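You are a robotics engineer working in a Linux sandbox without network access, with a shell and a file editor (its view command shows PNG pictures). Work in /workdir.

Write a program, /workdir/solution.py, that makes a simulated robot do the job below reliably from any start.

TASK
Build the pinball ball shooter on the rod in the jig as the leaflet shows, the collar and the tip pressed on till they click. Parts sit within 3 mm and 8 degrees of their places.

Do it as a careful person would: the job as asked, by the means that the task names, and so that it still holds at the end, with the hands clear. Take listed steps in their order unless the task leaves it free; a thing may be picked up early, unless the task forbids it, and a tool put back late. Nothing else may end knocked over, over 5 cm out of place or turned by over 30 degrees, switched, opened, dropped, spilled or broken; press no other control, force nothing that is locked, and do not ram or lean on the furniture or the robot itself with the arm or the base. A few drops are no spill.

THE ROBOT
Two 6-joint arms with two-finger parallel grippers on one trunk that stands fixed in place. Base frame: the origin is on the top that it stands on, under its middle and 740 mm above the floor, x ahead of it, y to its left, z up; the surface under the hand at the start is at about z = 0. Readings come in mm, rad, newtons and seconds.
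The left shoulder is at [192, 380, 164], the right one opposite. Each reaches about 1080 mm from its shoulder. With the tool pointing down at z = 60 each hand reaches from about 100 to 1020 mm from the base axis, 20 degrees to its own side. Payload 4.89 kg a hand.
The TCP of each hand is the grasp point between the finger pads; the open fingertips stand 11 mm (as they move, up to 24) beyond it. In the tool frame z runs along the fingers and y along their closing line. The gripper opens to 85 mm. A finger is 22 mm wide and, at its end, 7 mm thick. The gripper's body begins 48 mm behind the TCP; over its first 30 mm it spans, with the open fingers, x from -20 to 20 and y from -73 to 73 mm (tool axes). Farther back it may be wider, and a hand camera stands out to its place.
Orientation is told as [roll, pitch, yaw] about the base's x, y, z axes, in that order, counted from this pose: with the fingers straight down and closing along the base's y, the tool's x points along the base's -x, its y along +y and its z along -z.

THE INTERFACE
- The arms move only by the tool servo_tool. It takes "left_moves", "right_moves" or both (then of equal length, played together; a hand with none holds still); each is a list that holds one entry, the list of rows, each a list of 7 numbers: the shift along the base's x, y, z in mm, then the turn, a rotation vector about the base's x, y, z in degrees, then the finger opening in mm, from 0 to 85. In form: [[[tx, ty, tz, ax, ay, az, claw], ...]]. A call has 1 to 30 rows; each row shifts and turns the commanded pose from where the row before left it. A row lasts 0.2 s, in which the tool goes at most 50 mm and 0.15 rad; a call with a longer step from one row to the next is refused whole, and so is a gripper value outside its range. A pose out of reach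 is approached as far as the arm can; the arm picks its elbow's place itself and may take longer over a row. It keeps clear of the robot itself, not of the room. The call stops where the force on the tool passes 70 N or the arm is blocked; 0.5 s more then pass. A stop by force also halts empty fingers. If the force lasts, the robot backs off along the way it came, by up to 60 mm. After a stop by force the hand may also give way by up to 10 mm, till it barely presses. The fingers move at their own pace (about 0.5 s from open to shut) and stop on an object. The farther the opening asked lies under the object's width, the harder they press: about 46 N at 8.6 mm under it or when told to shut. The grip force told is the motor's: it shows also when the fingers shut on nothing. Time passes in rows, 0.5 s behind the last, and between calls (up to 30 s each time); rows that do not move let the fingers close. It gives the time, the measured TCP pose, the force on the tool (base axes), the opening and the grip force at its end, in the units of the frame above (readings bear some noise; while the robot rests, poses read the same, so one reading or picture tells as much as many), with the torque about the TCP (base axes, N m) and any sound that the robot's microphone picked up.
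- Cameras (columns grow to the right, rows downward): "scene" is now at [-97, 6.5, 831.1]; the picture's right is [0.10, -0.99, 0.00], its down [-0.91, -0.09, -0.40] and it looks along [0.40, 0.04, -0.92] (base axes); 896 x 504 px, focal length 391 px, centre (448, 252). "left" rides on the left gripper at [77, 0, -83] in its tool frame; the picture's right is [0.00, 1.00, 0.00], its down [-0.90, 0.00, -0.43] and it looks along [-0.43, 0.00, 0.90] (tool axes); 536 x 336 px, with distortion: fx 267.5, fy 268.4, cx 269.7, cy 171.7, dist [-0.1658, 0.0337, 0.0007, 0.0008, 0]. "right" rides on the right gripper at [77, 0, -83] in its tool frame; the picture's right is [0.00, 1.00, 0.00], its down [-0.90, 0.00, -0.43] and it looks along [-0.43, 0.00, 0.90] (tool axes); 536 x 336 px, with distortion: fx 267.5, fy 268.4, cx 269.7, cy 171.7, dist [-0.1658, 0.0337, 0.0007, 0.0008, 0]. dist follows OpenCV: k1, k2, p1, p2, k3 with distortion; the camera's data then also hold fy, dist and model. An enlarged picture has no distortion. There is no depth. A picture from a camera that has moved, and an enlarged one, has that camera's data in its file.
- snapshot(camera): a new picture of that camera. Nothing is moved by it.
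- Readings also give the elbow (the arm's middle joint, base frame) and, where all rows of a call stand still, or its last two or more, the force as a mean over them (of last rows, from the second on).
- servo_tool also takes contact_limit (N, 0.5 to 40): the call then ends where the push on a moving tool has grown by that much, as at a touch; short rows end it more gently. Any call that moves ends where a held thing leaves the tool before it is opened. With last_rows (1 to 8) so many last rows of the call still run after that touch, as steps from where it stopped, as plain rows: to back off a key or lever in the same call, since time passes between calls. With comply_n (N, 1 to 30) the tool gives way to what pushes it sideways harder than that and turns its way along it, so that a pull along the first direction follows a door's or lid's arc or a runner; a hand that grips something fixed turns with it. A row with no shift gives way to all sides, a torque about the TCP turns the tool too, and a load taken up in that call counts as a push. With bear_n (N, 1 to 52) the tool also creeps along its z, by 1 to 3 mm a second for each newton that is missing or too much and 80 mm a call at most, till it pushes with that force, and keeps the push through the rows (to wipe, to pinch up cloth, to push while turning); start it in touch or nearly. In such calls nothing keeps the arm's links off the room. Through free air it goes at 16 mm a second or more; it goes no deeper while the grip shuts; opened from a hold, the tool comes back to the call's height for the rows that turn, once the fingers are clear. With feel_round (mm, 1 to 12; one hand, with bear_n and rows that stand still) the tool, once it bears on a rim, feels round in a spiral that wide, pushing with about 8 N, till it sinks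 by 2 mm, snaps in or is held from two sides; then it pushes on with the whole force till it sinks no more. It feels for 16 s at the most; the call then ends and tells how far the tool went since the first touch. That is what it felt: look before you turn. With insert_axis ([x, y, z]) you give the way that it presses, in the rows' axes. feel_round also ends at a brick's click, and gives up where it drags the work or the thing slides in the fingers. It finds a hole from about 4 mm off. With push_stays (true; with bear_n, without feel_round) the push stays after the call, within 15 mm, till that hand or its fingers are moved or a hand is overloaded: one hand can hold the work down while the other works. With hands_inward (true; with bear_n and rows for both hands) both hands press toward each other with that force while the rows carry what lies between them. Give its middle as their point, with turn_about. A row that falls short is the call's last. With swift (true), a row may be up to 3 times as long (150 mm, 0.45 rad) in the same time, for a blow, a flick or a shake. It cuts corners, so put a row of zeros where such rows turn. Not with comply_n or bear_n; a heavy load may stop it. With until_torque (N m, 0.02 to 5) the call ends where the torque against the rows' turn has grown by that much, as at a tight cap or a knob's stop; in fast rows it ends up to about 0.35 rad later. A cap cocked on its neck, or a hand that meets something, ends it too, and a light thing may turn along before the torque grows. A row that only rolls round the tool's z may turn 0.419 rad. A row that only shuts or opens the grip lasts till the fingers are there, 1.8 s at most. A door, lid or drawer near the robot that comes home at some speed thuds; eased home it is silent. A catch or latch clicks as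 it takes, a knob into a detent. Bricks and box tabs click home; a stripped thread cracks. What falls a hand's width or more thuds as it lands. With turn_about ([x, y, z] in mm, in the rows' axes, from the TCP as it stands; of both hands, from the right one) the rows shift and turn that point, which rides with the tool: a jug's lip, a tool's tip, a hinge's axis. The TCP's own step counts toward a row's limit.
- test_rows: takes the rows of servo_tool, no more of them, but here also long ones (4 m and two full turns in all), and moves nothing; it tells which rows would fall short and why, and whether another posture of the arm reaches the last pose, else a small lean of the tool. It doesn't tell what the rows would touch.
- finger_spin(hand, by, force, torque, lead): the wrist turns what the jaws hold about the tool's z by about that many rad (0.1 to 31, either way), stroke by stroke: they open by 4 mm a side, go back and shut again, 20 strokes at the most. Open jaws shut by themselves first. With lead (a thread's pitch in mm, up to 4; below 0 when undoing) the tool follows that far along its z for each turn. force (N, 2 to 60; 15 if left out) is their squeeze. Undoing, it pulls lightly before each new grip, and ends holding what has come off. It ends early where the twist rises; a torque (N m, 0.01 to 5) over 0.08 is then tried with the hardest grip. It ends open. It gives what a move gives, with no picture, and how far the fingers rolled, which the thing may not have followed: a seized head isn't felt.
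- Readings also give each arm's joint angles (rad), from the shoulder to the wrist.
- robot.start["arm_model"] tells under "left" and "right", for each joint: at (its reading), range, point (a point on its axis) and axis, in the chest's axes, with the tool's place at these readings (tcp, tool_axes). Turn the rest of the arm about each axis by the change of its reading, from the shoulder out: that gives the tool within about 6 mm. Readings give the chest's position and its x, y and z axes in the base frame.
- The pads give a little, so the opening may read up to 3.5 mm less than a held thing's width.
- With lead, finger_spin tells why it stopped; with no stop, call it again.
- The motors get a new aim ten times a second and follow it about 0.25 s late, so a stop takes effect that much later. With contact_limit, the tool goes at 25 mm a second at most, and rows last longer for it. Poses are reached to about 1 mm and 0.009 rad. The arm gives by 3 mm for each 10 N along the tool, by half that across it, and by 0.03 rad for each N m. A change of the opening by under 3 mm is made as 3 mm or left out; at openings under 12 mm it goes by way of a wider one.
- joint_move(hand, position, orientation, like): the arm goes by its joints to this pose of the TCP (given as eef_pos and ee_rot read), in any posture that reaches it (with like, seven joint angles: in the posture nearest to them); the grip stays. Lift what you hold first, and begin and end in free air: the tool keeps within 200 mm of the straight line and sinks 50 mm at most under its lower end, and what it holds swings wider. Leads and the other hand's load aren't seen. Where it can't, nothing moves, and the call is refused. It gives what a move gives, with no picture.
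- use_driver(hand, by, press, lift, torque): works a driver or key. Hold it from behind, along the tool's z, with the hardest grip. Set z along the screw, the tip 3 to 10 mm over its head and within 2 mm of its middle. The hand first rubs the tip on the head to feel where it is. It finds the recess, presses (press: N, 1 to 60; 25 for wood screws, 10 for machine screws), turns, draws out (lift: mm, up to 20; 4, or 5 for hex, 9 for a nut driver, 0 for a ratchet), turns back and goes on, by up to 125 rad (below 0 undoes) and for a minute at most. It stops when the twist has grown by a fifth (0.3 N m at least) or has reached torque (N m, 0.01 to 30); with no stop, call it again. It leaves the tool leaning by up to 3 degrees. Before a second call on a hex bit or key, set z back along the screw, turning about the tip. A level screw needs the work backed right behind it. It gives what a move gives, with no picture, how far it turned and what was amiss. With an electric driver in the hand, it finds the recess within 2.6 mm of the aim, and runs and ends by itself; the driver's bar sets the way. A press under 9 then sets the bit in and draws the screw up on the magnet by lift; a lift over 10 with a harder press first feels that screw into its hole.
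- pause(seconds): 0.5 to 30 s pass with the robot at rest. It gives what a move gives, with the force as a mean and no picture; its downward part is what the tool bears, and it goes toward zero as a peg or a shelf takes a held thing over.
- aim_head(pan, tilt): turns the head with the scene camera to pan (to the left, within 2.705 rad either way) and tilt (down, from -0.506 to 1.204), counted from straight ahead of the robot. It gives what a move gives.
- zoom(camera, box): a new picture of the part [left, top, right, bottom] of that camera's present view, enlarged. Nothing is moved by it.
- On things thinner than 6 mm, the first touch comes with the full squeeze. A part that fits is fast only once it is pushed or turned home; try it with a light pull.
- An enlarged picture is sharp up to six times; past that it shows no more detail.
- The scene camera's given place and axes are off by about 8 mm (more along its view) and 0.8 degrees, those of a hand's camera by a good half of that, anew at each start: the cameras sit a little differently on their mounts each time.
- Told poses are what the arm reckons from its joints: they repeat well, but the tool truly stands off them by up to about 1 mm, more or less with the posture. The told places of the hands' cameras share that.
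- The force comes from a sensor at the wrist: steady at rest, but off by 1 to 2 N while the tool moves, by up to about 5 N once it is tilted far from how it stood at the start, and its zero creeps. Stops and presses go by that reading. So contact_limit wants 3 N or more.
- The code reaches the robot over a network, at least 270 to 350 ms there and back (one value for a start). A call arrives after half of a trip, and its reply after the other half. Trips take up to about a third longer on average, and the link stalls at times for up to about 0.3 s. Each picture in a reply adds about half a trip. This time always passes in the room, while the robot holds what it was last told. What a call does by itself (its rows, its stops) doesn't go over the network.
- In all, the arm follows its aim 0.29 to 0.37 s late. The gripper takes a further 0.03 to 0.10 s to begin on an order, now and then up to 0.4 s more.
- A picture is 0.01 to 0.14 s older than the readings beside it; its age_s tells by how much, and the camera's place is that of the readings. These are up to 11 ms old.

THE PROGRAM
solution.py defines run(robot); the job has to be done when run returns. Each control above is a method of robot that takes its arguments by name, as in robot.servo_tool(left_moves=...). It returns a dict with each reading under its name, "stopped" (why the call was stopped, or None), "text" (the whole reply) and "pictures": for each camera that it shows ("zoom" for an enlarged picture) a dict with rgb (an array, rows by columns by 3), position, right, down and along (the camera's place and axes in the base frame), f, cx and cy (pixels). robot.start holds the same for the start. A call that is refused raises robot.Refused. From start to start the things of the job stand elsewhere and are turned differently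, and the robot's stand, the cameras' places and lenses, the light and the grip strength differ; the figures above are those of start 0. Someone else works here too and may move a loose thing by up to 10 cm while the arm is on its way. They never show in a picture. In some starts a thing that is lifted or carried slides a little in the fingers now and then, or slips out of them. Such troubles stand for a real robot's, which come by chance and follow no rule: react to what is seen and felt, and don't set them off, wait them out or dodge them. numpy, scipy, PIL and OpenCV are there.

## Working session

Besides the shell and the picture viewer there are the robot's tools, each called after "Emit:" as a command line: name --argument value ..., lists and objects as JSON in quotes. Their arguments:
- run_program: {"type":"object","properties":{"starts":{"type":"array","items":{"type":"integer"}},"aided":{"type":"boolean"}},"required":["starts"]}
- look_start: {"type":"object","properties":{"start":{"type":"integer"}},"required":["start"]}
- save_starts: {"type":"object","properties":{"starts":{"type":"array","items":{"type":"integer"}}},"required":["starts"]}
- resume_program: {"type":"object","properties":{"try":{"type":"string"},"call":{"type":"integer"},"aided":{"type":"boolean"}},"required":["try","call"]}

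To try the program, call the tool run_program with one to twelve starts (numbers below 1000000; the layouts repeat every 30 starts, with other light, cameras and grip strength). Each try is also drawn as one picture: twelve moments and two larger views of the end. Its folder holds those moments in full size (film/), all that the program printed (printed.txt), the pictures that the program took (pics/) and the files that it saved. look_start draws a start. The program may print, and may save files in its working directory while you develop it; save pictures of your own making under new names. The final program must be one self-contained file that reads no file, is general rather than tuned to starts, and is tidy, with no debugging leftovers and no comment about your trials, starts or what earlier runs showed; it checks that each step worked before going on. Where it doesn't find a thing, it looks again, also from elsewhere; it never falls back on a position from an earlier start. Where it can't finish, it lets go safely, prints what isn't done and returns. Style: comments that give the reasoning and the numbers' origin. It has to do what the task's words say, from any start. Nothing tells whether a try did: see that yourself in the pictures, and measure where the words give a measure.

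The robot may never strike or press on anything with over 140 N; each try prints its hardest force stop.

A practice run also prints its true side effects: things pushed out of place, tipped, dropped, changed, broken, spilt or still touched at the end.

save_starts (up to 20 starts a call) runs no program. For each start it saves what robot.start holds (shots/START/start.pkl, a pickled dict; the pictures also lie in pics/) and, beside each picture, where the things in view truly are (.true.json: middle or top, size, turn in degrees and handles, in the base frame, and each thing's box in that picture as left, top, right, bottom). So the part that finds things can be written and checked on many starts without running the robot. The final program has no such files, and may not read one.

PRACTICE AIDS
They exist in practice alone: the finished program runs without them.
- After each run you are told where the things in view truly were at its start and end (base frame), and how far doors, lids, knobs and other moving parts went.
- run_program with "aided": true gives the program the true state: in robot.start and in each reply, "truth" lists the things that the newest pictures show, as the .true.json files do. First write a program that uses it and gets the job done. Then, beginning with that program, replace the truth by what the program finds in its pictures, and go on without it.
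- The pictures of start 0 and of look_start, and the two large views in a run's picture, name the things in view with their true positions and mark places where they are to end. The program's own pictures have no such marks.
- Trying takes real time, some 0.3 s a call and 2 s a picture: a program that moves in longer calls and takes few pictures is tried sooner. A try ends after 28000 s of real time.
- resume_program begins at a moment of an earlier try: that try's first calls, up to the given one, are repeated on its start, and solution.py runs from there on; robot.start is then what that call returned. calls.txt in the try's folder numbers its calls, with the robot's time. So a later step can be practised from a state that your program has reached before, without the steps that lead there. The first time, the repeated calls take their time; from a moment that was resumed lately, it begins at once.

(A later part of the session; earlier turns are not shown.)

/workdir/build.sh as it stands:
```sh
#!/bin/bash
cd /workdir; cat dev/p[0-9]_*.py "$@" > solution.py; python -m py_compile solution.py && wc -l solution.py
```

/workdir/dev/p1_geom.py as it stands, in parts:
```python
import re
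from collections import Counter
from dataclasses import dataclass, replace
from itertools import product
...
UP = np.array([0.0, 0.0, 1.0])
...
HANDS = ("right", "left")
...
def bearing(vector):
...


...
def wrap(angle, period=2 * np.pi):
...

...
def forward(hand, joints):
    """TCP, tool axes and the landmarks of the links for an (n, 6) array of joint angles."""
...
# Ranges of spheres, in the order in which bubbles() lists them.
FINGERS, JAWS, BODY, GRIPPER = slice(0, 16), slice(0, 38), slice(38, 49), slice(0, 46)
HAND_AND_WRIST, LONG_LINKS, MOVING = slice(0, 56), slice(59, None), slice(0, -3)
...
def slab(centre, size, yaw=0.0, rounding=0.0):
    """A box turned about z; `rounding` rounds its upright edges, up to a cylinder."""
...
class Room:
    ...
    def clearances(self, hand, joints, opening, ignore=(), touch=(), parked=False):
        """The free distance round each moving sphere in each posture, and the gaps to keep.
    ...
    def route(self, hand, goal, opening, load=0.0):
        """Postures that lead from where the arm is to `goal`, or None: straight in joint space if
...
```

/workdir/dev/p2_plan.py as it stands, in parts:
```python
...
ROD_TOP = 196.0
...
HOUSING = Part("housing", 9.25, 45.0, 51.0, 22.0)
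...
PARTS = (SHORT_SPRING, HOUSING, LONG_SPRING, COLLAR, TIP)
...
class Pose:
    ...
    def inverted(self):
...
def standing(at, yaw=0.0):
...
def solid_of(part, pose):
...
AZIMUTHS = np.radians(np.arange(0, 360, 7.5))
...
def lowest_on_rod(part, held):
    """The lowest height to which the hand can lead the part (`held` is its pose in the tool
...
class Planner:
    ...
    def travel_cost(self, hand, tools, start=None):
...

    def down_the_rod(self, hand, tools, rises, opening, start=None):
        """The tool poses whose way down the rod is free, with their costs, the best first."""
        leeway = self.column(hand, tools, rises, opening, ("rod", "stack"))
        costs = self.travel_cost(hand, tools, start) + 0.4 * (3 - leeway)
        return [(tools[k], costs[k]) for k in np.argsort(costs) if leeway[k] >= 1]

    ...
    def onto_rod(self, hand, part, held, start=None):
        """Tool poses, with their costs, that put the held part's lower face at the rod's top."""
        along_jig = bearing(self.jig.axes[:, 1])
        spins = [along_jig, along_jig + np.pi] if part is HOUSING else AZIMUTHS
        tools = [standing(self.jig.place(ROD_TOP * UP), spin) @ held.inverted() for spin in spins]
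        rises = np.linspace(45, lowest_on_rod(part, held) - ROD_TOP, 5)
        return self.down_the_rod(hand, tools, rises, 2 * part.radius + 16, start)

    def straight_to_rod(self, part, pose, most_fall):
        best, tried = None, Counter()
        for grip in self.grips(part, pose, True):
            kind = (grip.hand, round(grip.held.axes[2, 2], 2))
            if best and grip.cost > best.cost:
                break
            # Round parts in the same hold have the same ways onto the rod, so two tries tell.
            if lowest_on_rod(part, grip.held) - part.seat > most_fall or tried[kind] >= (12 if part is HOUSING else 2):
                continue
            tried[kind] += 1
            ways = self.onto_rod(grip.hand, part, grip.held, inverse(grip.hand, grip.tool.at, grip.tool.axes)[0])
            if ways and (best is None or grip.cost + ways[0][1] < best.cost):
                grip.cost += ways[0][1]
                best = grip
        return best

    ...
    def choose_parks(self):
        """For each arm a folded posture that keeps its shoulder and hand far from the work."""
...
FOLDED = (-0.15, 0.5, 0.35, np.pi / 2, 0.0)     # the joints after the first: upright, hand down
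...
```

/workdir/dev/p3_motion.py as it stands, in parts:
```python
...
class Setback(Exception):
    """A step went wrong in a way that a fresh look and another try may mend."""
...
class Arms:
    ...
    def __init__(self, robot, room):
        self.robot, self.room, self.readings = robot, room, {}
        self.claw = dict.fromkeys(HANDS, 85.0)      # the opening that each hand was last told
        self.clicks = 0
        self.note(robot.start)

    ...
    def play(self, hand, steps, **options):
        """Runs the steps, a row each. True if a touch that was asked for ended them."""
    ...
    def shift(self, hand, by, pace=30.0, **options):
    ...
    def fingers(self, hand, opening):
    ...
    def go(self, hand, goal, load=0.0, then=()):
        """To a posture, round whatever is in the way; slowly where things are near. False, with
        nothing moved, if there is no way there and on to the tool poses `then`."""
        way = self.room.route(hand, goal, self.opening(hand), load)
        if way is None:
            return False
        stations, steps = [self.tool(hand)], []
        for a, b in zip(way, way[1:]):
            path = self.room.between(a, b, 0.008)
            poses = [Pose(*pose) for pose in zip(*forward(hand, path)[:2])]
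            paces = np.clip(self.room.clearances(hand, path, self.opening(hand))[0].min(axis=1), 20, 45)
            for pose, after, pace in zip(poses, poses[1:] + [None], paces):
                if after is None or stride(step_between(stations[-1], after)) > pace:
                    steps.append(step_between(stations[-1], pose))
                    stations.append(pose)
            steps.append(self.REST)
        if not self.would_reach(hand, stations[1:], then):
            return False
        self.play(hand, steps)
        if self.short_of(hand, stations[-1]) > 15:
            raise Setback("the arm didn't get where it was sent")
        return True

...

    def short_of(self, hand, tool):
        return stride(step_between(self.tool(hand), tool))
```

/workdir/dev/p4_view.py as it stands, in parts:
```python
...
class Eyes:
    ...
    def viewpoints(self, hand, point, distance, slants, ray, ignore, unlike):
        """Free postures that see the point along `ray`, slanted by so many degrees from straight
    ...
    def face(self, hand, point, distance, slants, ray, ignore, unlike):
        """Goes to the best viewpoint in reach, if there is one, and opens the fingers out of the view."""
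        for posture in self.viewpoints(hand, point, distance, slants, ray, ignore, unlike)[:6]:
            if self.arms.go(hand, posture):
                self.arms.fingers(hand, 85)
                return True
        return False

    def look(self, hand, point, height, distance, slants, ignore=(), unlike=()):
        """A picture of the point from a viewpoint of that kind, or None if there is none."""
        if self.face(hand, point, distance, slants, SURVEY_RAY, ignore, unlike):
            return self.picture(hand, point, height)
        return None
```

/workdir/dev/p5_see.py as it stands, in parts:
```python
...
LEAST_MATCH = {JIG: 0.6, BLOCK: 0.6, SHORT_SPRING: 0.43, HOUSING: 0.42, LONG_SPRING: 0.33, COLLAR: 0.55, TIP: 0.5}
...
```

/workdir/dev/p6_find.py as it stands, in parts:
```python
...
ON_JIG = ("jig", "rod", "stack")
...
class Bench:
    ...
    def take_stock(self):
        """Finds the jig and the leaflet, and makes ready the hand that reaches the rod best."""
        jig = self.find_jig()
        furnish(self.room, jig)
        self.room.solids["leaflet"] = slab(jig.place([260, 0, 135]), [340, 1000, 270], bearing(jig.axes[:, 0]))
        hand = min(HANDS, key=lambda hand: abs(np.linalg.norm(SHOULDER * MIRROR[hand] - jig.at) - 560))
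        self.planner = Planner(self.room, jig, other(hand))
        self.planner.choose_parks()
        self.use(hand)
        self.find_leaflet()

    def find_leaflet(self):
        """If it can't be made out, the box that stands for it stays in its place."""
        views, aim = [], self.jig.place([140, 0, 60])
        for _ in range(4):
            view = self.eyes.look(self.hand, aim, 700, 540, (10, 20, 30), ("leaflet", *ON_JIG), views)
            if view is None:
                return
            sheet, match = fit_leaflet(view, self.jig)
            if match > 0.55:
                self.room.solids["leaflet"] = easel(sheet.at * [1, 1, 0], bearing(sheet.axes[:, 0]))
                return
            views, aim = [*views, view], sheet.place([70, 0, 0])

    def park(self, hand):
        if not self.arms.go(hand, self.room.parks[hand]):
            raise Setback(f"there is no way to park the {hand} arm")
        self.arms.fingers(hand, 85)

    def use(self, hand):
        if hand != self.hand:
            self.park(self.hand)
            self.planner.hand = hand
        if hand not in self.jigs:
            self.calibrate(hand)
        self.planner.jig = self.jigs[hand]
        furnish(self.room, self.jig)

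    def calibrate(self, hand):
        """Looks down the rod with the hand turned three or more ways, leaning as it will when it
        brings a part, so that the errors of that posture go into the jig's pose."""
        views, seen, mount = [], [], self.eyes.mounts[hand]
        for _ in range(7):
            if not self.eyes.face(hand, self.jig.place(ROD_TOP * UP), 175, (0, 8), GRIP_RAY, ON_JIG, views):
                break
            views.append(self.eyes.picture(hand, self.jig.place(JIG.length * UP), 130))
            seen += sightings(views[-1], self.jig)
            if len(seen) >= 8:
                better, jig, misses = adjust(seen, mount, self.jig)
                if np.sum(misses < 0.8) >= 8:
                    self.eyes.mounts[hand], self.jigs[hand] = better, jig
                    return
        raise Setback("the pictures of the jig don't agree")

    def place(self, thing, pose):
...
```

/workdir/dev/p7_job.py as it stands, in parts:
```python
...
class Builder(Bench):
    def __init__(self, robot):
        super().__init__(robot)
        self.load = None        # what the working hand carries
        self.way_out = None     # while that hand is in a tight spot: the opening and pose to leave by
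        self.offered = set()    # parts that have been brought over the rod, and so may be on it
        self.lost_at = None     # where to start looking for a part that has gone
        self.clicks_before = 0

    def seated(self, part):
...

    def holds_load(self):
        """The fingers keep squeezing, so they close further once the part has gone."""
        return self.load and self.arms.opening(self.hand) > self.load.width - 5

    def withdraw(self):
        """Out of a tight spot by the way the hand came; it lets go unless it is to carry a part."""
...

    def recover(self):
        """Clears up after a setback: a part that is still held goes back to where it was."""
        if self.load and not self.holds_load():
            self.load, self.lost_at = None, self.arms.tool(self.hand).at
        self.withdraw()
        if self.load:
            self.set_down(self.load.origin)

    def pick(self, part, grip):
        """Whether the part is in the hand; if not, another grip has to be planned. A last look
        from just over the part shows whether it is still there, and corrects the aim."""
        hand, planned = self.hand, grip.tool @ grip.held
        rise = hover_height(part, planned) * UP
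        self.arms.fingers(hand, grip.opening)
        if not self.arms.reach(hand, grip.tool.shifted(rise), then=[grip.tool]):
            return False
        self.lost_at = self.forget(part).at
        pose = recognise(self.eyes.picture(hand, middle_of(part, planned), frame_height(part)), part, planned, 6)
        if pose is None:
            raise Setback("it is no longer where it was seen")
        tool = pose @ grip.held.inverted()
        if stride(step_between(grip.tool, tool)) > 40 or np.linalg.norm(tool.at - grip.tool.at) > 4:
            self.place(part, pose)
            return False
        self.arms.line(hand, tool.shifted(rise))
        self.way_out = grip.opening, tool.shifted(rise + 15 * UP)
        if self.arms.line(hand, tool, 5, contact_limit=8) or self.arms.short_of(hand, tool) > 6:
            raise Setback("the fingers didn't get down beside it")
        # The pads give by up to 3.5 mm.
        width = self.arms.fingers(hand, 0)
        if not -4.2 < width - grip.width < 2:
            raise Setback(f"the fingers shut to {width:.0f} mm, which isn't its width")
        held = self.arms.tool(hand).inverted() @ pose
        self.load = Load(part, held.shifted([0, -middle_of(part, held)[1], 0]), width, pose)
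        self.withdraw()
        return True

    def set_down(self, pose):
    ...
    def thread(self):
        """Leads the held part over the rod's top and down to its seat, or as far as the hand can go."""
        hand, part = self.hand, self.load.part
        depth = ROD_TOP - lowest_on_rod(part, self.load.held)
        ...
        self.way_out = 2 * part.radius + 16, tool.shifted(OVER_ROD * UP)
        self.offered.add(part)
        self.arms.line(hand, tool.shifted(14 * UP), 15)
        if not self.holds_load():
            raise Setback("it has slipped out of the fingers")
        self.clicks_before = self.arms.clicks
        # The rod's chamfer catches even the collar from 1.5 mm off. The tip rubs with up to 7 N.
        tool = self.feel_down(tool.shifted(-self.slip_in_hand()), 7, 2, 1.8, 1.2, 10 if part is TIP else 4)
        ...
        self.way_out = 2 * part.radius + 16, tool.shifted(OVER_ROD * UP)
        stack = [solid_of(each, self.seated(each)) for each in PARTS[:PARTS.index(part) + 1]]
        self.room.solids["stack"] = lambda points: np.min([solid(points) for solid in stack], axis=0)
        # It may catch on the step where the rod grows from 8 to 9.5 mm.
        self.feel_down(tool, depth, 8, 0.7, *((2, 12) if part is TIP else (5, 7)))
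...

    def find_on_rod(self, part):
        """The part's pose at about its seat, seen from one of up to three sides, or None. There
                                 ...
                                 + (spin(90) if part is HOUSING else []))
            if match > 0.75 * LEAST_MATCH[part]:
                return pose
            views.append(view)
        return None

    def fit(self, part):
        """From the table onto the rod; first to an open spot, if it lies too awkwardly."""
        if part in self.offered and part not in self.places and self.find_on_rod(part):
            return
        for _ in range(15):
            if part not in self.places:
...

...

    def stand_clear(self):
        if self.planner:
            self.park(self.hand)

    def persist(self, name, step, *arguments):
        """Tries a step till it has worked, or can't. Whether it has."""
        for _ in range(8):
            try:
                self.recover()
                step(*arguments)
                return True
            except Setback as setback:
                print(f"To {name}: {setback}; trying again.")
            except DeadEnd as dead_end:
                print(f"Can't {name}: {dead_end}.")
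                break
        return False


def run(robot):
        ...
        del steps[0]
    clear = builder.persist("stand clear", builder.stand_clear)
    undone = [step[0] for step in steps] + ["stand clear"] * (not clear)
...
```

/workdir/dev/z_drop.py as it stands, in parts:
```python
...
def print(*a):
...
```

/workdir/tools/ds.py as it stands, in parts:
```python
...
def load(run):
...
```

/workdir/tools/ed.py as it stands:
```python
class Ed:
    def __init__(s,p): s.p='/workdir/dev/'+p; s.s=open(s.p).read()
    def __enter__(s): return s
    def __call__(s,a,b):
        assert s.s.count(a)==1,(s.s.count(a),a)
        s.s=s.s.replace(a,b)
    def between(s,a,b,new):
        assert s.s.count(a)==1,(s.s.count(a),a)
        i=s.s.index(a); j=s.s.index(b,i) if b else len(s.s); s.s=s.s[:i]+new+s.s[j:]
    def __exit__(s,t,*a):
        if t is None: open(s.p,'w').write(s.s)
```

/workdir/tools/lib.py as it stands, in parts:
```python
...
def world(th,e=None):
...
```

```bash
cd /workdir && ls runs | tail -30 | tr '\n' ' '; echo; for r in runs/013_* runs/017_*; do echo "$r: $(grep -c 'left the tool' $r/log.txt) slips; $(grep '>>>' $r/log.txt | cut -c1-110 | tr '\n' '|')"; done; echo; grep -h -A12 DROP runs/018_*/log.txt | grep -E 'DROP|truth' | cut -c1-150 | head -70; cat tools/t_plan.py; nproc
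```

```text
011_start8 011_start9 012_start2 013_start14 013_start15 014_start14 015_start14 016_start14 017_start16 017_start17 017_start18 017_start19 017_start20 017_start21 017_start22 017_start23 017_start24 017_start25 017_start26 017_start27 018_start10 018_start21 018_start28 018_start29 018_start3 018_start4 018_start5 018_start6 018_start7 018_start9 
runs/013_start14: 0 slips; [192 326s] >>> To fit the tip: the fingers shut to 0 mm, which isn't its width; trying again.|[255 436s] >>> The shooter is built.|
runs/013_start15: 0 slips; [241 413s] >>> The shooter is built.|
runs/017_start16: 0 slips; [211 389s] >>> To fit the tip: it lies a little differently from near; trying again.|[247 458s] >>> The shooter is built.|
runs/017_start17: 0 slips; [239 407s] >>> The shooter is built.|
runs/017_start18: 0 slips; [153 243s] >>> To fit the long spring: there is no way to that grip; trying again.|[154 243s] >>> To fit the long spring: there is no way to that grip; trying again.|[232 388s] >>> To fit the tip: it is no longer where it was seen; trying again.|[283 483s] >>> The shooter is built.|
runs/017_start19: 0 slips; [254 426s] >>> The shooter is built.|
runs/017_start20: 0 slips; [110 168s] >>> To fit the short spring: it is no longer where it was seen; trying again.|[279 491s] >>> The shooter is built.|
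runs/017_start21: 0 slips; [323 540s] >>> Can't fit the short spring: neither hand can get at it.|[325 544s] >>> Not done: fit the short spring, fit the housing, set the housing straight, fit the long spring,|
runs/017_start22: 0 slips; [142 255s] >>> To fit the long spring: there is no way to that grip; trying again.|[206 375s] >>> To fit the tip: it lies a little differently from near; trying again.|[246 452s] >>> The shooter is built.|
runs/017_start23: 0 slips; [249 437s] >>> To fit the tip: it doesn't go over the rod's top; trying again.|[307 545s] >>> To fit the tip: it doesn't go over the rod's top; trying again.|[373 677s] >>> To fit the tip: it isn't to be seen on the rod; trying again.|[420 758s] >>> To fit the tip: it lies a little differently from near; trying again.|[461 834s] >>> The shooter is built.|
runs/017_start24: 0 slips; [235 426s] >>> The shooter is built.|
runs/017_start25: 0 slips; [249 429s] >>> The shooter is built.|
runs/017_start26: 0 slips; [246 440s] >>> The shooter is built.|
runs/017_start27: 0 slips; [147 213s] >>> To fit the long spring: there is no way to that grip; trying again.|[161 238s] >>> To fit the long spring: there is no way to that grip; trying again.|[162 238s] >>> To fit the long spring: there is no way to that grip; trying again.|[163 238s] >>> To fit the long spring: there is no way to that grip; trying again.|[242 394s] >>> To fit the tip: it lies a little differently from near; trying again.|[278 463s] >>> The shooter is built.|

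[108 143s] DROP short spring from [235.1  80.6 270.3]
[114 166s] DROP short spring from [218.9 417.3 120.8]
[141 204s]    truth {'centre': [229.0, 427.0, 10.0], 'tilt': 0, 'foot_top_z': [0.0, 19.0]}
[203 310s] DROP housing from [ 202.2 -189.2  270.2]
[228 350s]    truth {'centre': [169.0, -159.0, 16.0], 'tilt': 107, 'foot_top_z': [-12.0, 44.0]}
[94 124s] DROP short spring from [199.9 220.3 213.7]
[121 162s]    truth {'centre': [204.0, 299.0, 20.0], 'tilt': 0, 'foot_top_z': [10.0, 29.0]}
[153 225s] DROP housing from [ 198.1 -228.1  340.4]
[177 256s]    truth {'centre': [158.0, -200.0, 23.0], 'tilt': 0, 'foot_top_z': [0.0, 45.0]}
[211 318s] DROP long spring from [197.  341.2 142.4]
[232 349s]    truth {'centre': [191.0, 347.0, 44.0], 'tilt': 0, 'foot_top_z': [10.0, 77.0]}
[264 411s] DROP collar from [240.6  73.5 294.4]
[174 265s] DROP short spring from [ 413.2 -352.1  129.7]
[270 411s] DROP housing from [ 199.1 -725.8  110.5]
[459 721s] DROP long spring from [ 353.3 -476.1  278. ]
[479 751s]    truth {'centre': [349.0, -469.0, 44.0], 'tilt': 0, 'foot_top_z': [10.0, 77.0]}
[577 926s] DROP tip from [ 325.8 -655.6  285.9]
[622 997s]    truth {'centre': [472.0, -563.0, 8.0], 'tilt': 90, 'foot_top_z': [-3.0, 19.0]}
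[125 158s] DROP short spring from [229.9  68.  270.6]
[97 143s] DROP short spring from [177.4  75.3 299.9]
exec(open('/workdir/tools/lib.py').read())
for s,th in layouts().items():
    if len(sys.argv)>1 and str(s) not in sys.argv[1:] or s==21: continue
    room,jig,poses=world(th); d=pickle.load(open(f'/workdir/shots/{s}/start.pkl','rb'))
    room.joints={h:np.array([d[h+'_joint angles'][0],*FOLDED]) for h in HANDS}
    hand=min(HANDS,key=lambda h:abs(np.linalg.norm(SHOULDER*MIRROR[h]-jig.at)-560))
    pl=Planner(room,jig,hand); t0=time.time(); pl.choose_parks(); room.joints=dict(room.parks)
    o=f"{s:2d}"
    for p,pose in poses.items():
        g=pl.plan(p,pose); o+=' | '+p.name[:3]+' '
        if g is None: o+='NONE'
        else:
            pl.hand=g.hand
            o+=f"{g.hand[0]} {np.degrees(np.arcsin(g.tool.axes[2,0])):.0f} o{g.opening-g.width:.0f} c{g.cost:.1f}"+(f' MOVE w{g.width:.0f} {np.linalg.norm(g.goal.at-pose.at):.0f}' if g.goal else f' f{lowest_on_rod(p,g.held)-p.seat:.0f}')
            t=g.tool.shifted(hover_height(p,pose)*UP); w=room.route(g.hand,inverse(g.hand,t.at,t.axes)[0],g.opening)
            if w is None: o+=' NOROUTE'
        del room.solids[p.name]
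        if g and not g.goal:
            t=g.tool.shifted((hover_height(p,pose)+15)*UP); room.joints[g.hand]=inverse(g.hand,t.at,t.axes)[0]; t=pl.onto_rod(g.hand,p,g.held)[0][0].shifted(45*UP)
            if room.route(g.hand,inverse(g.hand,t.at,t.axes)[0],g.width,30) is None: o+=' NOCARRY'
            room.joints=dict(room.parks)
        if p is HOUSING: room.solids['stack']=solid_of(HOUSING,standing(jig.place(51*UP),bearing(jig.axes[:,1])))
    print(o,f'{time.time()-t0:.0f}s',flush=True)
2
```

```bash
cd /workdir && grep -l 'left the tool' runs/*/*.txt | tr '\n' ' '; echo; grep -h -B3 -A6 'left the tool' runs/018_*/log.txt | cut -c1-190 | head -60; tail -5 runs/018_start10/log.txt | cut -c1-200; grep -n -B6 -A3 'no way to park' runs/018_start10/log.txt | cut -c1-260 | head -40
```

```text
runs/011_start12/printed.txt runs/018_start5/log.txt runs/018_start5/printed.txt 
[501 793s] PLAN collar [ 318.8 -504.1   10. ] upright ('right', 40, 18.0, 34.0, np.float64(0.2), None)
[505 800s]   pick collar 0.88 err [ 0.6  0.6 -0. ] 
[509 808s]   picked (17.6, 17.6)
[511 810s]   ! ['heard: thud', 'stopped in row 2 (right hand): the held thing left the tool; the commanded pose is now the measured one']
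[511 810s] >>> To fit the collar: a move was stopped: stopped in row 2 (right hand): the held thing left the tool; the commanded pose is now the measured one; trying again.
[515 815s]   confirm block 0.95 err [ 0.4 -1.5 -5. ] dyaw -0 
[518 818s]   confirm tip 0.71 err [-0.2 -1.5  0. ] dyaw 0  both 0.71 0.45 groove 0.01 -0.00
[522 822s]   lead collar 0.93 err [ 0.8 -1.1  0. ] tilt 180 
[523 822s]   lead collar NO 0.49 err [ -80.7 -108.9   32. ] dyaw -167 tilt 180
[524 822s]   lead collar NO 0.43 err [-82.9 -96.8  32. ] dyaw -165 tilt 180
[527 830s]   confirm collar 0.90 err [ 0.4 -0.3  0. ] tilt 180 
[623 942s] surveyed ['housing', 'collar', 'tip', 'long spring', 'block'] tiles 82
[623 942s]    truth {'centre': [232.0, 74.0, 42.0], 'tilt': 0, 'foot_top_z': [32.0, 51.0]}
[623 942s] >>> Can't fit the short spring: it is nowhere to be seen.
[625 952s] >>> Not done: fit the short spring, fit the housing, set the housing straight, fit the long spring, fit the collar, press the collar on, keep the housing straight, fit the tip, press the ti
[625 952s] real 1287 cpu 188
138-[288 411s]   no viewpoint [-27.3  64.8   9. ] 330
139-[288 411s]   no viewpoint [ 64.4 445.3   8. ] 500
140-[289 411s] test_rows right hand would fall short: row 10, 11, 12 (row 10: the arm would meet the robot's body; short by 21.0 mm and 0.052 rad; no clear posture reaches the last pose from here; it does with the tool turned
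141-[289 411s]   no viewpoint [190.3 126.5   8. ] 500
142-[289 411s]   no viewpoint [ 58.4 474.7   8. ] 500
143-[289 411s]   no viewpoint [  24.1 -412.3    8. ] 500
144:[289 411s] >>> To fit the short spring: there is no way to park the right arm; trying again.
145-[289 411s]   no viewpoint [164.5 242.2   5. ] 330
146-[292 452s]   confirm housing 0.72 err [-0.9 -0.6 -0.5] dyaw -0 
147-[295 460s]   confirm collar 0.87 err [-0.6 -0.6 -0. ] 
```

```bash
cd /workdir && sed -n 112,146p runs/018_start10/log.txt | cut -c1-330; cat tools/ds.py tools/layouts.py; sed -n 280,292p runs/018_start10/calls.txt | cut -c1-200
```

```text
[237 333s]   confirm short spring NO 0.36 err [-137.3  414.4  -33. ] dyaw -178
[241 342s]   confirm short spring NO 0.31 err [-137.3  414.4  -33. ] dyaw -178
[248 350s]   lead short spring NO 0.38 err [ -29.8 -224.2  -33. ] dyaw 158
[249 350s]   lead short spring NO 0.42 err [-205.4 -458.3  -33. ] dyaw -63
[250 350s]   lead short spring NO 0.20 err [ -89.3 -462.4  -33. ] dyaw 133
[254 356s]   lead short spring NO 0.25 err [-169.7  -93.2  -33. ] dyaw -112
[255 356s]   lead short spring NO 0.25 err [-178.2 -106.7  -33. ] dyaw -121
[256 356s]   lead short spring NO 0.28 err [-201.  -420.1  -33. ] dyaw -86
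[260 363s]   lead short spring 0.52 err [193.4 268.9 -33. ] dyaw -125 BADCOLOUR
[261 363s]   lead short spring 0.51 err [182.8 266.2 -33. ] dyaw -125 BADCOLOUR
[262 363s]   lead short spring 0.46 err [216.3 275.  -33. ] dyaw -127 BADCOLOUR
[266 369s]   lead short spring 0.57 err [101.  109.6 -33. ] dyaw -98 BADCOLOUR
[266 369s]   no viewpoint [ 45.4 387.9   8. ] 500
[267 369s] test_rows right hand would fall short: row 14, 15, 16 (row 14: the arm would meet the robot's body; short by 16.0 mm and 0.017 rad; no clear posture reaches the last pose from here; it does with the tool turned
[267 369s]   no viewpoint [ 18.9 405.5   8. ] 500
[267 369s]   no viewpoint [ 12.9 434.9   8. ] 500
[267 369s]   no viewpoint [ -0.4 462.8   8. ] 500
[271 378s]   lead short spring 0.47 err [ 241.5 -167.4  -33. ] dyaw -119 BADCOLOUR
[272 378s]   lead short spring 0.45 err [ 250.7 -164.3  -33. ] dyaw -119 BADCOLOUR
[273 378s]   lead short spring 0.47 err [ 224.8 -172.6  -33. ] dyaw -119 BADCOLOUR
[273 378s]   no viewpoint [ 30.5 461.4   8. ] 500
[273 378s]   no viewpoint [ 74.8 393.9   8. ] 500
[273 378s]   no viewpoint [ 46.8 418.8   8. ] 500
[284 406s]   lead short spring 0.43 err [-259.3   -9.2  -33. ] dyaw -105 
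[285 406s]   lead short spring NO 0.31 err [-232.3   -4.1  -33. ] dyaw -116
[288 411s]   confirm short spring NO 0.06 err [-259.3   -9.2  -33. ] dyaw -105
[288 411s]   no viewpoint [-27.3  64.8   9. ] 330
[288 411s]   no viewpoint [ 64.4 445.3   8. ] 500
[289 411s] test_rows right hand would fall short: row 10, 11, 12 (row 10: the arm would meet the robot's body; short by 21.0 mm and 0.052 rad; no clear posture reaches the last pose from here; it does with the tool turned
[289 411s]   no viewpoint [190.3 126.5   8. ] 500
[289 411s]   no viewpoint [ 58.4 474.7   8. ] 500
[289 411s]   no viewpoint [  24.1 -412.3    8. ] 500
[289 411s] >>> To fit the short spring: there is no way to park the right arm; trying again.
[289 411s]   no viewpoint [164.5 242.2   5. ] 330
[292 452s]   confirm housing 0.72 err [-0.9 -0.6 -0.5] dyaw -0 
import pickle, cv2, numpy as np, sys, glob
def load(run):
    d=pickle.load(open(f'/workdir/runs/{run}/data.pkl','rb'))
    for e in d: e['pic']['rgb']=cv2.imdecode(e['pic']['rgb'],1); e['run']=run
    return d
def montage(items,out,cols=4,w=440):
    ims=[]
    for img,label in items:
        img=np.ascontiguousarray(np.clip(img,0,255).astype(np.uint8)[...,::-1]); h=int(w*336/536)
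        s=min(w/img.shape[1],h/img.shape[0]); i=cv2.resize(img,None,fx=s,fy=s,interpolation=cv2.INTER_AREA if s<1 else cv2.INTER_CUBIC)[:h,:w]
        i=np.pad(i,((0,h-i.shape[0]),(0,w-i.shape[1]),(0,0))); cv2.putText(i,label,(4,14),0,0.45,(0,0,255),1); ims.append(i)
    while len(ims)%cols: ims.append(np.zeros_like(ims[0]))
    cv2.imwrite(out,np.vstack([np.hstack(ims[k:k+cols]) for k in range(0,len(ims),cols)]))
if __name__=='__main__':
    runs=sys.argv[1].split(','); sel=sys.argv[2].split(',') if len(sys.argv)>2 else ['']
    cols=int(sys.argv[3]) if len(sys.argv)>3 else 5
    it=[(e['pic']['rgb'],f"{r[-7:]} {e['n']} {e['tag']}") for r in runs for e in load(r) if any(e['tag'].startswith(s) or s==str(e['n']) for s in sel)]
    montage(it,'/workdir/view/a.png',cols,1750//cols); print(len(it))
import pickle, json, numpy as np
def layouts():
    L={}
    for s in range(40):
        th=L.setdefault(s%30,{})
        for c in ['scene','left','right']:
            for t in json.load(open(f'/workdir/shots/{s}/pics/000_{c}.true.json'))['things']: th.setdefault(t['name'],t)
    for s,th in L.items():
        if 'shooter rod' not in th:
            l=th['ball shooter leaflet']; a=np.radians(l['yaw']+90)
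            th['shooter rod']=dict(centre=[l['centre'][0]-239*np.cos(a),l['centre'][1]-239*np.sin(a),101],yaw=l['yaw'])
    return L
280 398.3 s test_rows
281 405.2 s servo_tool
282 406.3 s servo_tool
283 406.6 s zoom
284 407.7 s zoom
285 408.2 s zoom
286 408.8 s test_rows
287 411.3 s servo_tool
288 411.6 s zoom
289 432.6 s test_rows
290 445.9 s test_rows
291 451.6 s servo_tool
292 451.9 s zoom
```

```bash
cd /workdir && grep -h "test_rows" runs/01[378]_*/log.txt | sed -E 's/.*\(row [0-9]+: ([^;]*);.*/\1/' | sort | uniq -c; cat > /tmp/a.py <<'E'
exec(open('/workdir/tools/lib.py').read())
d=load('018_start10'); e=[x for x in d if x['n']==288][0]
room,jig,poses=world(e['truth'],e); print(room.joints, jig.at)
r2=world(e['truth'],d[0])[0]
r2.joints={h:np.array([d[0]['read'][h+'_joint angles'][0],*FOLDED]) for h in HANDS}
pl=Planner(r2,jig,'right'); pl.choose_parks(); print(r2.parks)
way=room.route('right',r2.parks['right'],85); print(np.array(way))
for a,b in zip(way,way[1:]):
    path=room.between(a,b,0.15); c,g=room.clearances('right',path,85)
    for q,cc in zip(path,c): print(q,forward('right',q)[0][0].round(),round(cc.min()),cc.argmin())
E
python /tmp/a.py
```

```text
      1 the arm would meet the other arm
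      8 the arm would meet the robot's body
{'right': array([ 2.12,  0.49,  1.47,  1.4 ,  2.3 , -0.8 ]), 'left': array([ 1.38, -0.15,  0.5 ,  0.35,  1.57, -0.  ])} [232.  74.   0.]
{'right': array([ 0.99, -0.15,  0.5 ,  0.35,  1.57,  0.  ]), 'left': array([ 1.39, -0.15,  0.5 ,  0.35,  1.57,  0.  ])}
NoneTraceback (most recent call last):
  File "/tmp/a.py", line 8, in <module>
    for a,b in zip(way,way[1:]):
                       ~~~^^^^
TypeError: 'NoneType' object is not subscriptable
```

```bash
cd /workdir && cat > /tmp/e.py <<'E'
import sys; sys.path.insert(0,'/workdir/tools')
from ed import Ed
with Ed('p1_geom.py') as r:
    r("from collections import Counter\n","from collections import Counter, deque\n")
    r("FINGERS, JAWS, BODY, GRIPPER = slice(0, 16), slice(0, 38), slice(38, 49), slice(0, 46)","FINGERS, BODY, GRIPPER = slice(0, 16), slice(38, 49), slice(0, 46)")
with Ed('p3_motion.py') as r:
    r("""        self.clicks = 0
""","""        self.trails = {hand: deque(maxlen=12) for hand in HANDS}    # the postures that it came by
        self.clicks = 0
""")
    r("""        self.play(hand, steps)
        if self.short_of""","""        self.trails[hand].extend(way[:-1])
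        self.play(hand, steps)
        if self.short_of""")
    r("""    def short_of(self""",'''    def park(self, hand):
        """Folds the arm away. From a corner with no direct way out it first goes back the way it came."""
        trail = list(self.trails[hand])
        while not self.go(hand, self.room.parks[hand]):
            if not trail:
                raise Setback(f"there is no way to park the {hand} arm")
            self.go(hand, trail.pop())
        self.fingers(hand, 85)

    def short_of(self''')
with Ed('p4_view.py') as r:
    r.between('''        """Goes to the best viewpoint in reach''','''    def look(''','''        """Goes to the best viewpoint in reach, if there is one, and opens the fingers out of the view.
        If there is no way to any, the arm may be in a corner, so it tries anew from its park."""
        postures = self.viewpoints(hand, point, distance, slants, ray, ignore, unlike)[:6]
        for anew in (False, True) if len(postures) else ():
            if anew:
                self.arms.park(hand)
            if any(self.arms.go(hand, posture) for posture in postures):
                self.arms.fingers(hand, 85)
                return True
        return False

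''')
with Ed('p6_find.py') as r:
    r.between('''    def park(self, hand):''','''    def use(''','')
    r("self.park(self.hand)","self.arms.park(self.hand)")
    r('''        self.room.solids["leaflet"] = slab(jig.place([260, 0, 135]), [340, 1000, 270], bearing(jig.axes[:, 0]))
''','''        # Till the leaflet has been seen, a box stands for all the places where it may be.
        self.room.solids["unseen leaflet"] = slab(jig.place([260, 0, 135]), [340, 1000, 270], bearing(jig.axes[:, 0]))
''')
    r('''        """If it can't be made out, the box that stands for it stays in its place."""
''','')
    r('''("leaflet", *ON_JIG), views)''','''ON_JIG, views)''')
    r('''bearing(sheet.axes[:, 0]))
                return''','''bearing(sheet.axes[:, 0]))
                del self.room.solids["unseen leaflet"]
                return''')
with Ed('p7_job.py') as r:
    r("""        self.offered = set()    # parts that have been brought over the rod, and so may be on it
""","""        self.lifted = set()     # parts that have been in the hand, and so may be on the rod
""")
    r("        self.offered.add(part)\n","")
    r("        self.clicks_before = self.arms.clicks\n        # The rod's","        # The rod's")
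    r("""width, pose)
        self.withdraw()""","""width, pose)
        self.lifted.add(part)
        self.clicks_before = self.arms.clicks
        self.withdraw()""")
    r("""        stack = [solid_of(each, self.seated(each)) for each in PARTS[:PARTS.index(part) + 1]]
        self.room.solids["stack"] = lambda points: np.min([solid(points) for solid in stack], axis=0)
""","""        self.stack_up(part)
""")
    r('''    def holds_load(self):''','''    def stack_up(self, part):
        stack = [solid_of(each, self.seated(each)) for each in PARTS[:PARTS.index(part) + 1]]
        self.room.solids["stack"] = lambda points: np.min([solid(points) for solid in stack], axis=0)

    def holds_load(self):''')
    r("""        if part in self.offered and part not in self.places and self.find_on_rod(part):
            return
""","""        if part in self.lifted and part not in self.places and self.find_on_rod(part):
            return
""")
    r("""            if match > 0.75 * LEAST_MATCH[part]:
                return pose""","""            if match > 0.75 * LEAST_MATCH[part]:
                self.stack_up(part)
                return pose""")
    r.between('''    def recover(self):''','''    def pick(''','''    def stand_clear(self):
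        """Clears up: a part that is still held goes back to where it was, and the arm to its park."""
        if self.load and not self.holds_load():
            self.load, self.lost_at = None, self.arms.tool(self.hand).at
        self.withdraw()
        if self.load:
            self.set_down(self.load.origin)
        if self.planner:
            self.arms.park(self.hand)

    def let_go(self):
        """The last resort for a part that can't be put back: straight down till it touches."""
        if self.load:
            tool = self.arms.tool(self.hand)
            self.load, self.way_out = None, (self.load.width + 12, tool)
            self.arms.shift(self.hand, -tool.at[2] * UP, 4, contact_limit=4)
        self.stand_clear()

''')
    r.between('''    def stand_clear(self):
        if self.planner:''','''    def persist(''','')
    r("""        for _ in range(8):
            try:
                self.recover()
""","""        for attempt in range(8):
            try:
                if attempt:
                    self.stand_clear()
""")
    r('''clear = builder.persist("stand clear", builder.stand_clear)''','''clear = builder.persist("stand clear", builder.stand_clear) or builder.persist("let go", builder.let_go)''')
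with Ed('p2_plan.py') as r:
    r("def down_the_rod(self, hand, tools, rises, opening, start=None):","def down_the_rod(self, hand, tools, rises, opening, start=None, extra=0.0):")
    r("costs = self.travel_cost(hand, tools, start) + 0.4 * (3 - leeway)","costs = self.travel_cost(hand, tools, start) + 0.4 * (3 - leeway) + extra")
    r.between('''        """Tool poses, with their costs, that put''','''    def straight_to_rod''','''        """Tool poses, with their costs, that put the held part's lower face at the rod's top. The
        housing goes on askew only if it has to, since it must then be turned afterward."""
        tools = [self.jig @ standing(ROD_TOP * UP, spin) @ held.inverted() for spin in AZIMUTHS]
        rises = np.linspace(45, lowest_on_rod(part, held) - ROD_TOP, 5)
        askew = np.abs(wrap(AZIMUTHS - np.pi / 2, np.pi)) * (part is HOUSING)
        return self.down_the_rod(hand, tools, rises, 2 * part.radius + 16, start, 2 * (askew > 0.01) + askew)

''')
E
python /tmp/e.py && ./build.sh && sed -n 1,60p runs/018_start5/log.txt | cut -c1-150
```

```text
1674 solution.py
[8 12s] jig [ 371.5 -639.8    0. ] 0.89
[20 38s] adjust 9 jig [ 373.8 -633.2] [374.0, -633.0, 101.0] mount [-0.8  2.4  6.1] miss [0.2 0.2 0.1 0.2 0.2 0.  0.1 0.1 0.1]
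[23 42s] leaflet 0.94 [141.   -1.7   1. ]
[27 45s]   lead block 0.91 err [ 2.4  0.  -5. ] dyaw -0 
[28 45s]   lead block NO 0.50 err [11.1 39.  -5. ] dyaw -0
[29 45s]   lead block NO 0.52 err [ -6.5 -42.7  -5. ] dyaw -0
[32 52s]   confirm block 0.93 err [ 1.5 -0.7 -5. ] dyaw -0 
[36 55s]   lead housing 0.80 err [ 0.9  1.  -0.5] dyaw -1 
[37 55s]   lead housing NO 0.35 err [105.3 281.5   9.5] dyaw -57
[38 55s]   lead collar 0.89 err [2.5 0.1 0. ] 
[39 55s]   lead tip NO 0.46 err [7.5 3.1 0. ] dyaw -180 both 0.63 0.46 groove -0.11 0.00
[40 55s]   lead tip NO 0.23 err [121.3  40.3   0. ] dyaw 163 both 0.34 0.23 groove -0.01 0.00
[41 55s]   lead long spring NO 0.29 err [-103.6 -355.1  -10.5]
[42 55s]   lead long spring 0.37 err [  -6.6 -238.9  -10.5] BADCOLOUR
[43 55s]   lead long spring NO 0.26 err [ -13.4 -242.5  -10.5]
[44 55s]   lead short spring 0.52 err [-140.4 -147.2    9.5] 
[45 55s]   lead short spring 0.47 err [-137.7 -312.1   -0.5] 
[46 55s]   lead short spring NO 0.42 err [-251.2 -445.    -0.5]
[49 68s]   confirm housing 0.57 err [ 0.7 -0.2 -0.5] dyaw -0 
[52 72s]   confirm collar 0.81 err [ 1.4 -0.6  0. ] 
[55 75s]   confirm short spring NO 0.18 err [-137.7 -312.1   -0.5]
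[58 80s]   confirm short spring NO 0.27 err [-137.7 -312.1   -0.5]
[65 88s]   lead long spring 0.79 err [ 0.8  0.  -0.5] 
[66 88s]   lead long spring 0.40 err [-11.6 -63.   -0.5] 
[67 88s]   lead long spring NO 0.18 err [  35.8 -181.6   17.5]
[68 88s]   lead short spring 0.83 err [-128.2  -73.4    9.5] 
[69 88s]   lead short spring NO 0.30 err [-138.7 -119.4    9.5]
[70 88s]   lead short spring NO 0.35 err [ -95.1 -262.9   27.5]
[73 96s]   confirm long spring 0.54 err [ 0.5 -0.5 -0.5] 
[77 101s]   lead tip 0.57 err [4.7 3.7 0. ] dyaw -91  both 0.57 0.31 groove 0.04 -0.00
[78 101s]   lead short spring 0.44 err [-150.7 -321.4   -0.5] BADCOLOUR
[81 106s]   confirm tip NO 0.22 err [4.7 3.7 0. ] dyaw -91 both 0.31 0.22 groove -0.02 -0.00
[85 115s]   confirm tip NO 0.44 err [4.7 3.7 0. ] dyaw -91 both 0.28 0.44 groove 0.24 0.02
[89 119s]   lead short spring NO 0.23 err [-353.9 -107.2   -0.5]
[96 132s]   lead short spring 0.63 err [ 0.5  3.5 -0.5] 
[97 132s]   lead short spring 0.60 err [ 1.3  4.8 -0.5] 
[100 137s]   confirm short spring 0.64 err [-0.3 -0.6 -0.5] 
[120 177s]   lead tip NO 0.22 err [-194.2  239.6    0. ] dyaw 164 both 0.25 0.22 groove -0.06 -0.02
[123 181s]   no viewpoint [  26.9 -426.9    8. ] 500
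[123 181s]   no viewpoint [  44.6 -400.4    8. ] 500
[123 181s]   no viewpoint [ 210.4 -811.     8. ] 500
[123 181s]   no viewpoint [  62.2 -450.5    8. ] 500
[129 192s]   no viewpoint [ 310.7 -508.1   18. ] 500
[129 192s]   no viewpoint [  71.1 -418.1    8. ] 500
[132 196s]   no viewpoint [ 228.1 -784.5    8. ] 500
[136 199s]   lead tip 0.72 err [-1.3  0.3  0. ] dyaw 0 BADCOLOUR both 0.53 0.72 groove 0.00 0.09
[149 221s]   lead tip NO 0.24 err [-207.6  212.     0. ] dyaw -91 both 0.33 0.24 groove -0.04 0.02
[159 237s]   lead tip 0.71 err [ 0.6 -1.3  0. ] dyaw 0  both 0.48 0.71 groove -0.00 0.04
[160 237s]   lead tip NO 0.33 err [-6.1 -8.6  3. ] both 0.71 0.33 groove 0.02 -0.17
[163 243s]   confirm tip 0.79 err [ 0.2 -0.7  0. ] dyaw 1  both 0.79 0.47 groove 0.11 -0.00
[163 243s] surveyed ['block', 'housing', 'collar', 'long spring', 'short spring', 'tip'] tiles 26
[163 243s]    truth {'centre': [462.0, -359.0, 10.0], 'tilt': 0, 'foot_top_z': [0.0, 19.0]}
[163 243s] PLAN short spring [ 461.7 -359.6    0. ] upright ('right', 40, 18.0, 34.0, np.float64(0.2), None)
[168 254s]   pick short spring 0.69 err [ 0.6  0.9 -0.5] 
[172 263s]   picked (17.6, 17.6)
[174 265s] DROP short spring from [ 413.2 -352.1  129.7]
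[175 266s]   ! ['heard: thud']
[180 272s]   confirm block 0.85 err [ 0.7  1.  -5. ] dyaw -0 
[183 278s]   confirm housing 0.72 err [ 0.8  1.3 -0.5] dyaw -1 
[186 283s]   confirm collar 0.85 err [0.6 1.2 0. ] 
```

```bash
cd /workdir && python tools/ds.py 018_start5 35,39,76,77,81,85,136,159,163 3 && sed -n 60,135p runs/018_start5/log.txt | grep -v 'no viewp' | cut -c1-130 | grep -E 'housing|surveyed|truth' | head -60
```

```text
9
[204 309s] surveyed ['block', 'housing', 'collar', 'tip', 'long spring', 'short spring'] tiles 27
[204 309s]    truth {'centre': [403.0, -357.0, 10.0], 'tilt': 0, 'foot_top_z': [0.0, 19.0]}
[235 366s] PLAN housing [ 220.8 -792.7    0. ] upright ('right', 40, 18.5, 34.5, np.float64(0.1), None)
[239 372s]   pick housing NO 0.05 err [ 21.8 -74.7  -0.5] dyaw -1
[239 372s] >>> To fit the housing: it is no longer where it was seen; trying again.
[256 391s]   lead housing 0.82 err [ 1.  -0.9 -0.5] dyaw 0 
[257 391s]   lead housing NO 0.30 err [-15.9  -2.7  -7.4] dyaw 0
[258 391s]   lead housing NO 0.30 err [ -4.9 -13.7  -7.4] dyaw 1
[261 397s]   confirm housing 0.53 err [ 0.1 -0.5 -0.5] dyaw 0 
[261 397s] surveyed ['block', 'collar', 'tip', 'long spring', 'housing'] tiles 28
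[261 397s]    truth {'centre': [199.0, -718.0, 23.0], 'tilt': 0, 'foot_top_z': [0.0, 45.0]}
[261 397s] PLAN housing [ 199.1 -718.5    0. ] upright ('right', 40, 18.5, 34.5, np.float64(0.2), None)
[265 402s]   pick housing 0.66 err [-0.4  0.  -0.5] dyaw 1 
[270 411s] DROP housing from [ 199.1 -725.8  110.5]
[289 432s]   lead housing NO 0.37 err [122.9  31.7  -5.1] dyaw -100
[290 432s]   lead housing NO 0.38 err [162.9  25.9  20.6] dyaw -99
[291 432s]   lead housing NO 0.24 err [97.9 25.9 -7.4] dyaw 100
[295 439s]   lead housing NO 0.38 err [-47.1 289.5  -7.4] dyaw -2
[296 439s]   lead housing NO 0.35 err [128.1 201.3   2.6] dyaw -122
[297 439s]   lead housing NO 0.34 err [-51.  248.   -7.4] dyaw 40
[301 450s]   lead housing NO 0.32 err [ 3.8 -9.8 -7.4] dyaw -0
[305 455s]   lead housing 0.43 err [155.1  34.8  20.6] dyaw -11 
[306 455s]   lead housing NO 0.40 err [202.8  44.1  20.6] dyaw -6
[307 455s]   lead housing NO 0.31 err [183.2  40.1  20.6] dyaw -6
[310 462s]   confirm housing NO 0.18 err [155.1  34.8  20.6] dyaw -11
[313 467s]   confirm housing NO 0.26 err [155.1  34.8  20.6] dyaw -11
[317 474s]   lead housing NO 0.42 err [114.6 296.2   2.6] dyaw -120
[321 480s]   lead housing NO 0.39 err [ 70.8 489.8  -7.4] dyaw -5
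[322 480s]   lead housing NO 0.36 err [ 89.3 494.2  -7.4] dyaw -5
[323 480s]   lead housing 0.43 err [ 99.3 501.6  -7.4] dyaw -8 BADCOLOUR
[327 488s]   lead housing 0.47 err [-97.9 339.7  -7.4] dyaw 54 
[328 488s]   lead housing 0.45 err [-91.7 359.6  -7.4] dyaw 53 
[329 488s]   lead housing NO 0.28 err [-65.  451.1  -7.4] dyaw 50
[332 494s]   confirm housing NO 0.05 err [-97.9 339.7  -7.4] dyaw 54
[335 500s]   confirm housing NO 0.12 err [-97.9 339.7  -7.4] dyaw 54
[338 502s]   confirm housing NO 0.07 err [-91.7 359.6  -7.4] dyaw 53
[341 508s]   confirm housing NO 0.03 err [-91.7 359.6  -7.4] dyaw 53
[348 518s]   lead housing NO 0.32 err [384.3 -99.3  -7.4] dyaw 20
[349 518s]   lead housing NO 0.34 err [ 433.2 -104.6   -7.4] dyaw -8
[353 527s]   lead housing NO 0.29 err [-99.7 335.5  -5.1] dyaw 18
[354 527s]   lead housing NO 0.26 err [-112.6  358.3   -7.4] dyaw 8
[358 534s]   lead housing NO 0.31 err [-143.1  354.    -5.1] dyaw 72
[365 546s]   lead housing 0.51 err [161.3 176.6  -7.4] dyaw 57 
[366 546s]   lead housing 0.52 err [164.7 192.   -7.4] dyaw 57 
[367 546s]   lead housing NO 0.39 err [112.6 161.9   2.6] dyaw 60
[370 556s]   confirm housing NO 0.42 err [161.3 176.6  -7.4] dyaw 57
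[373 563s]   confirm housing NO 0.19 err [161.3 176.6  -7.4] dyaw 57
[376 565s]   confirm housing NO 0.20 err [164.7 192.   -7.4] dyaw 57
[379 572s]   confirm housing NO 0.42 err [164.7 192.   -7.4] dyaw 57
```

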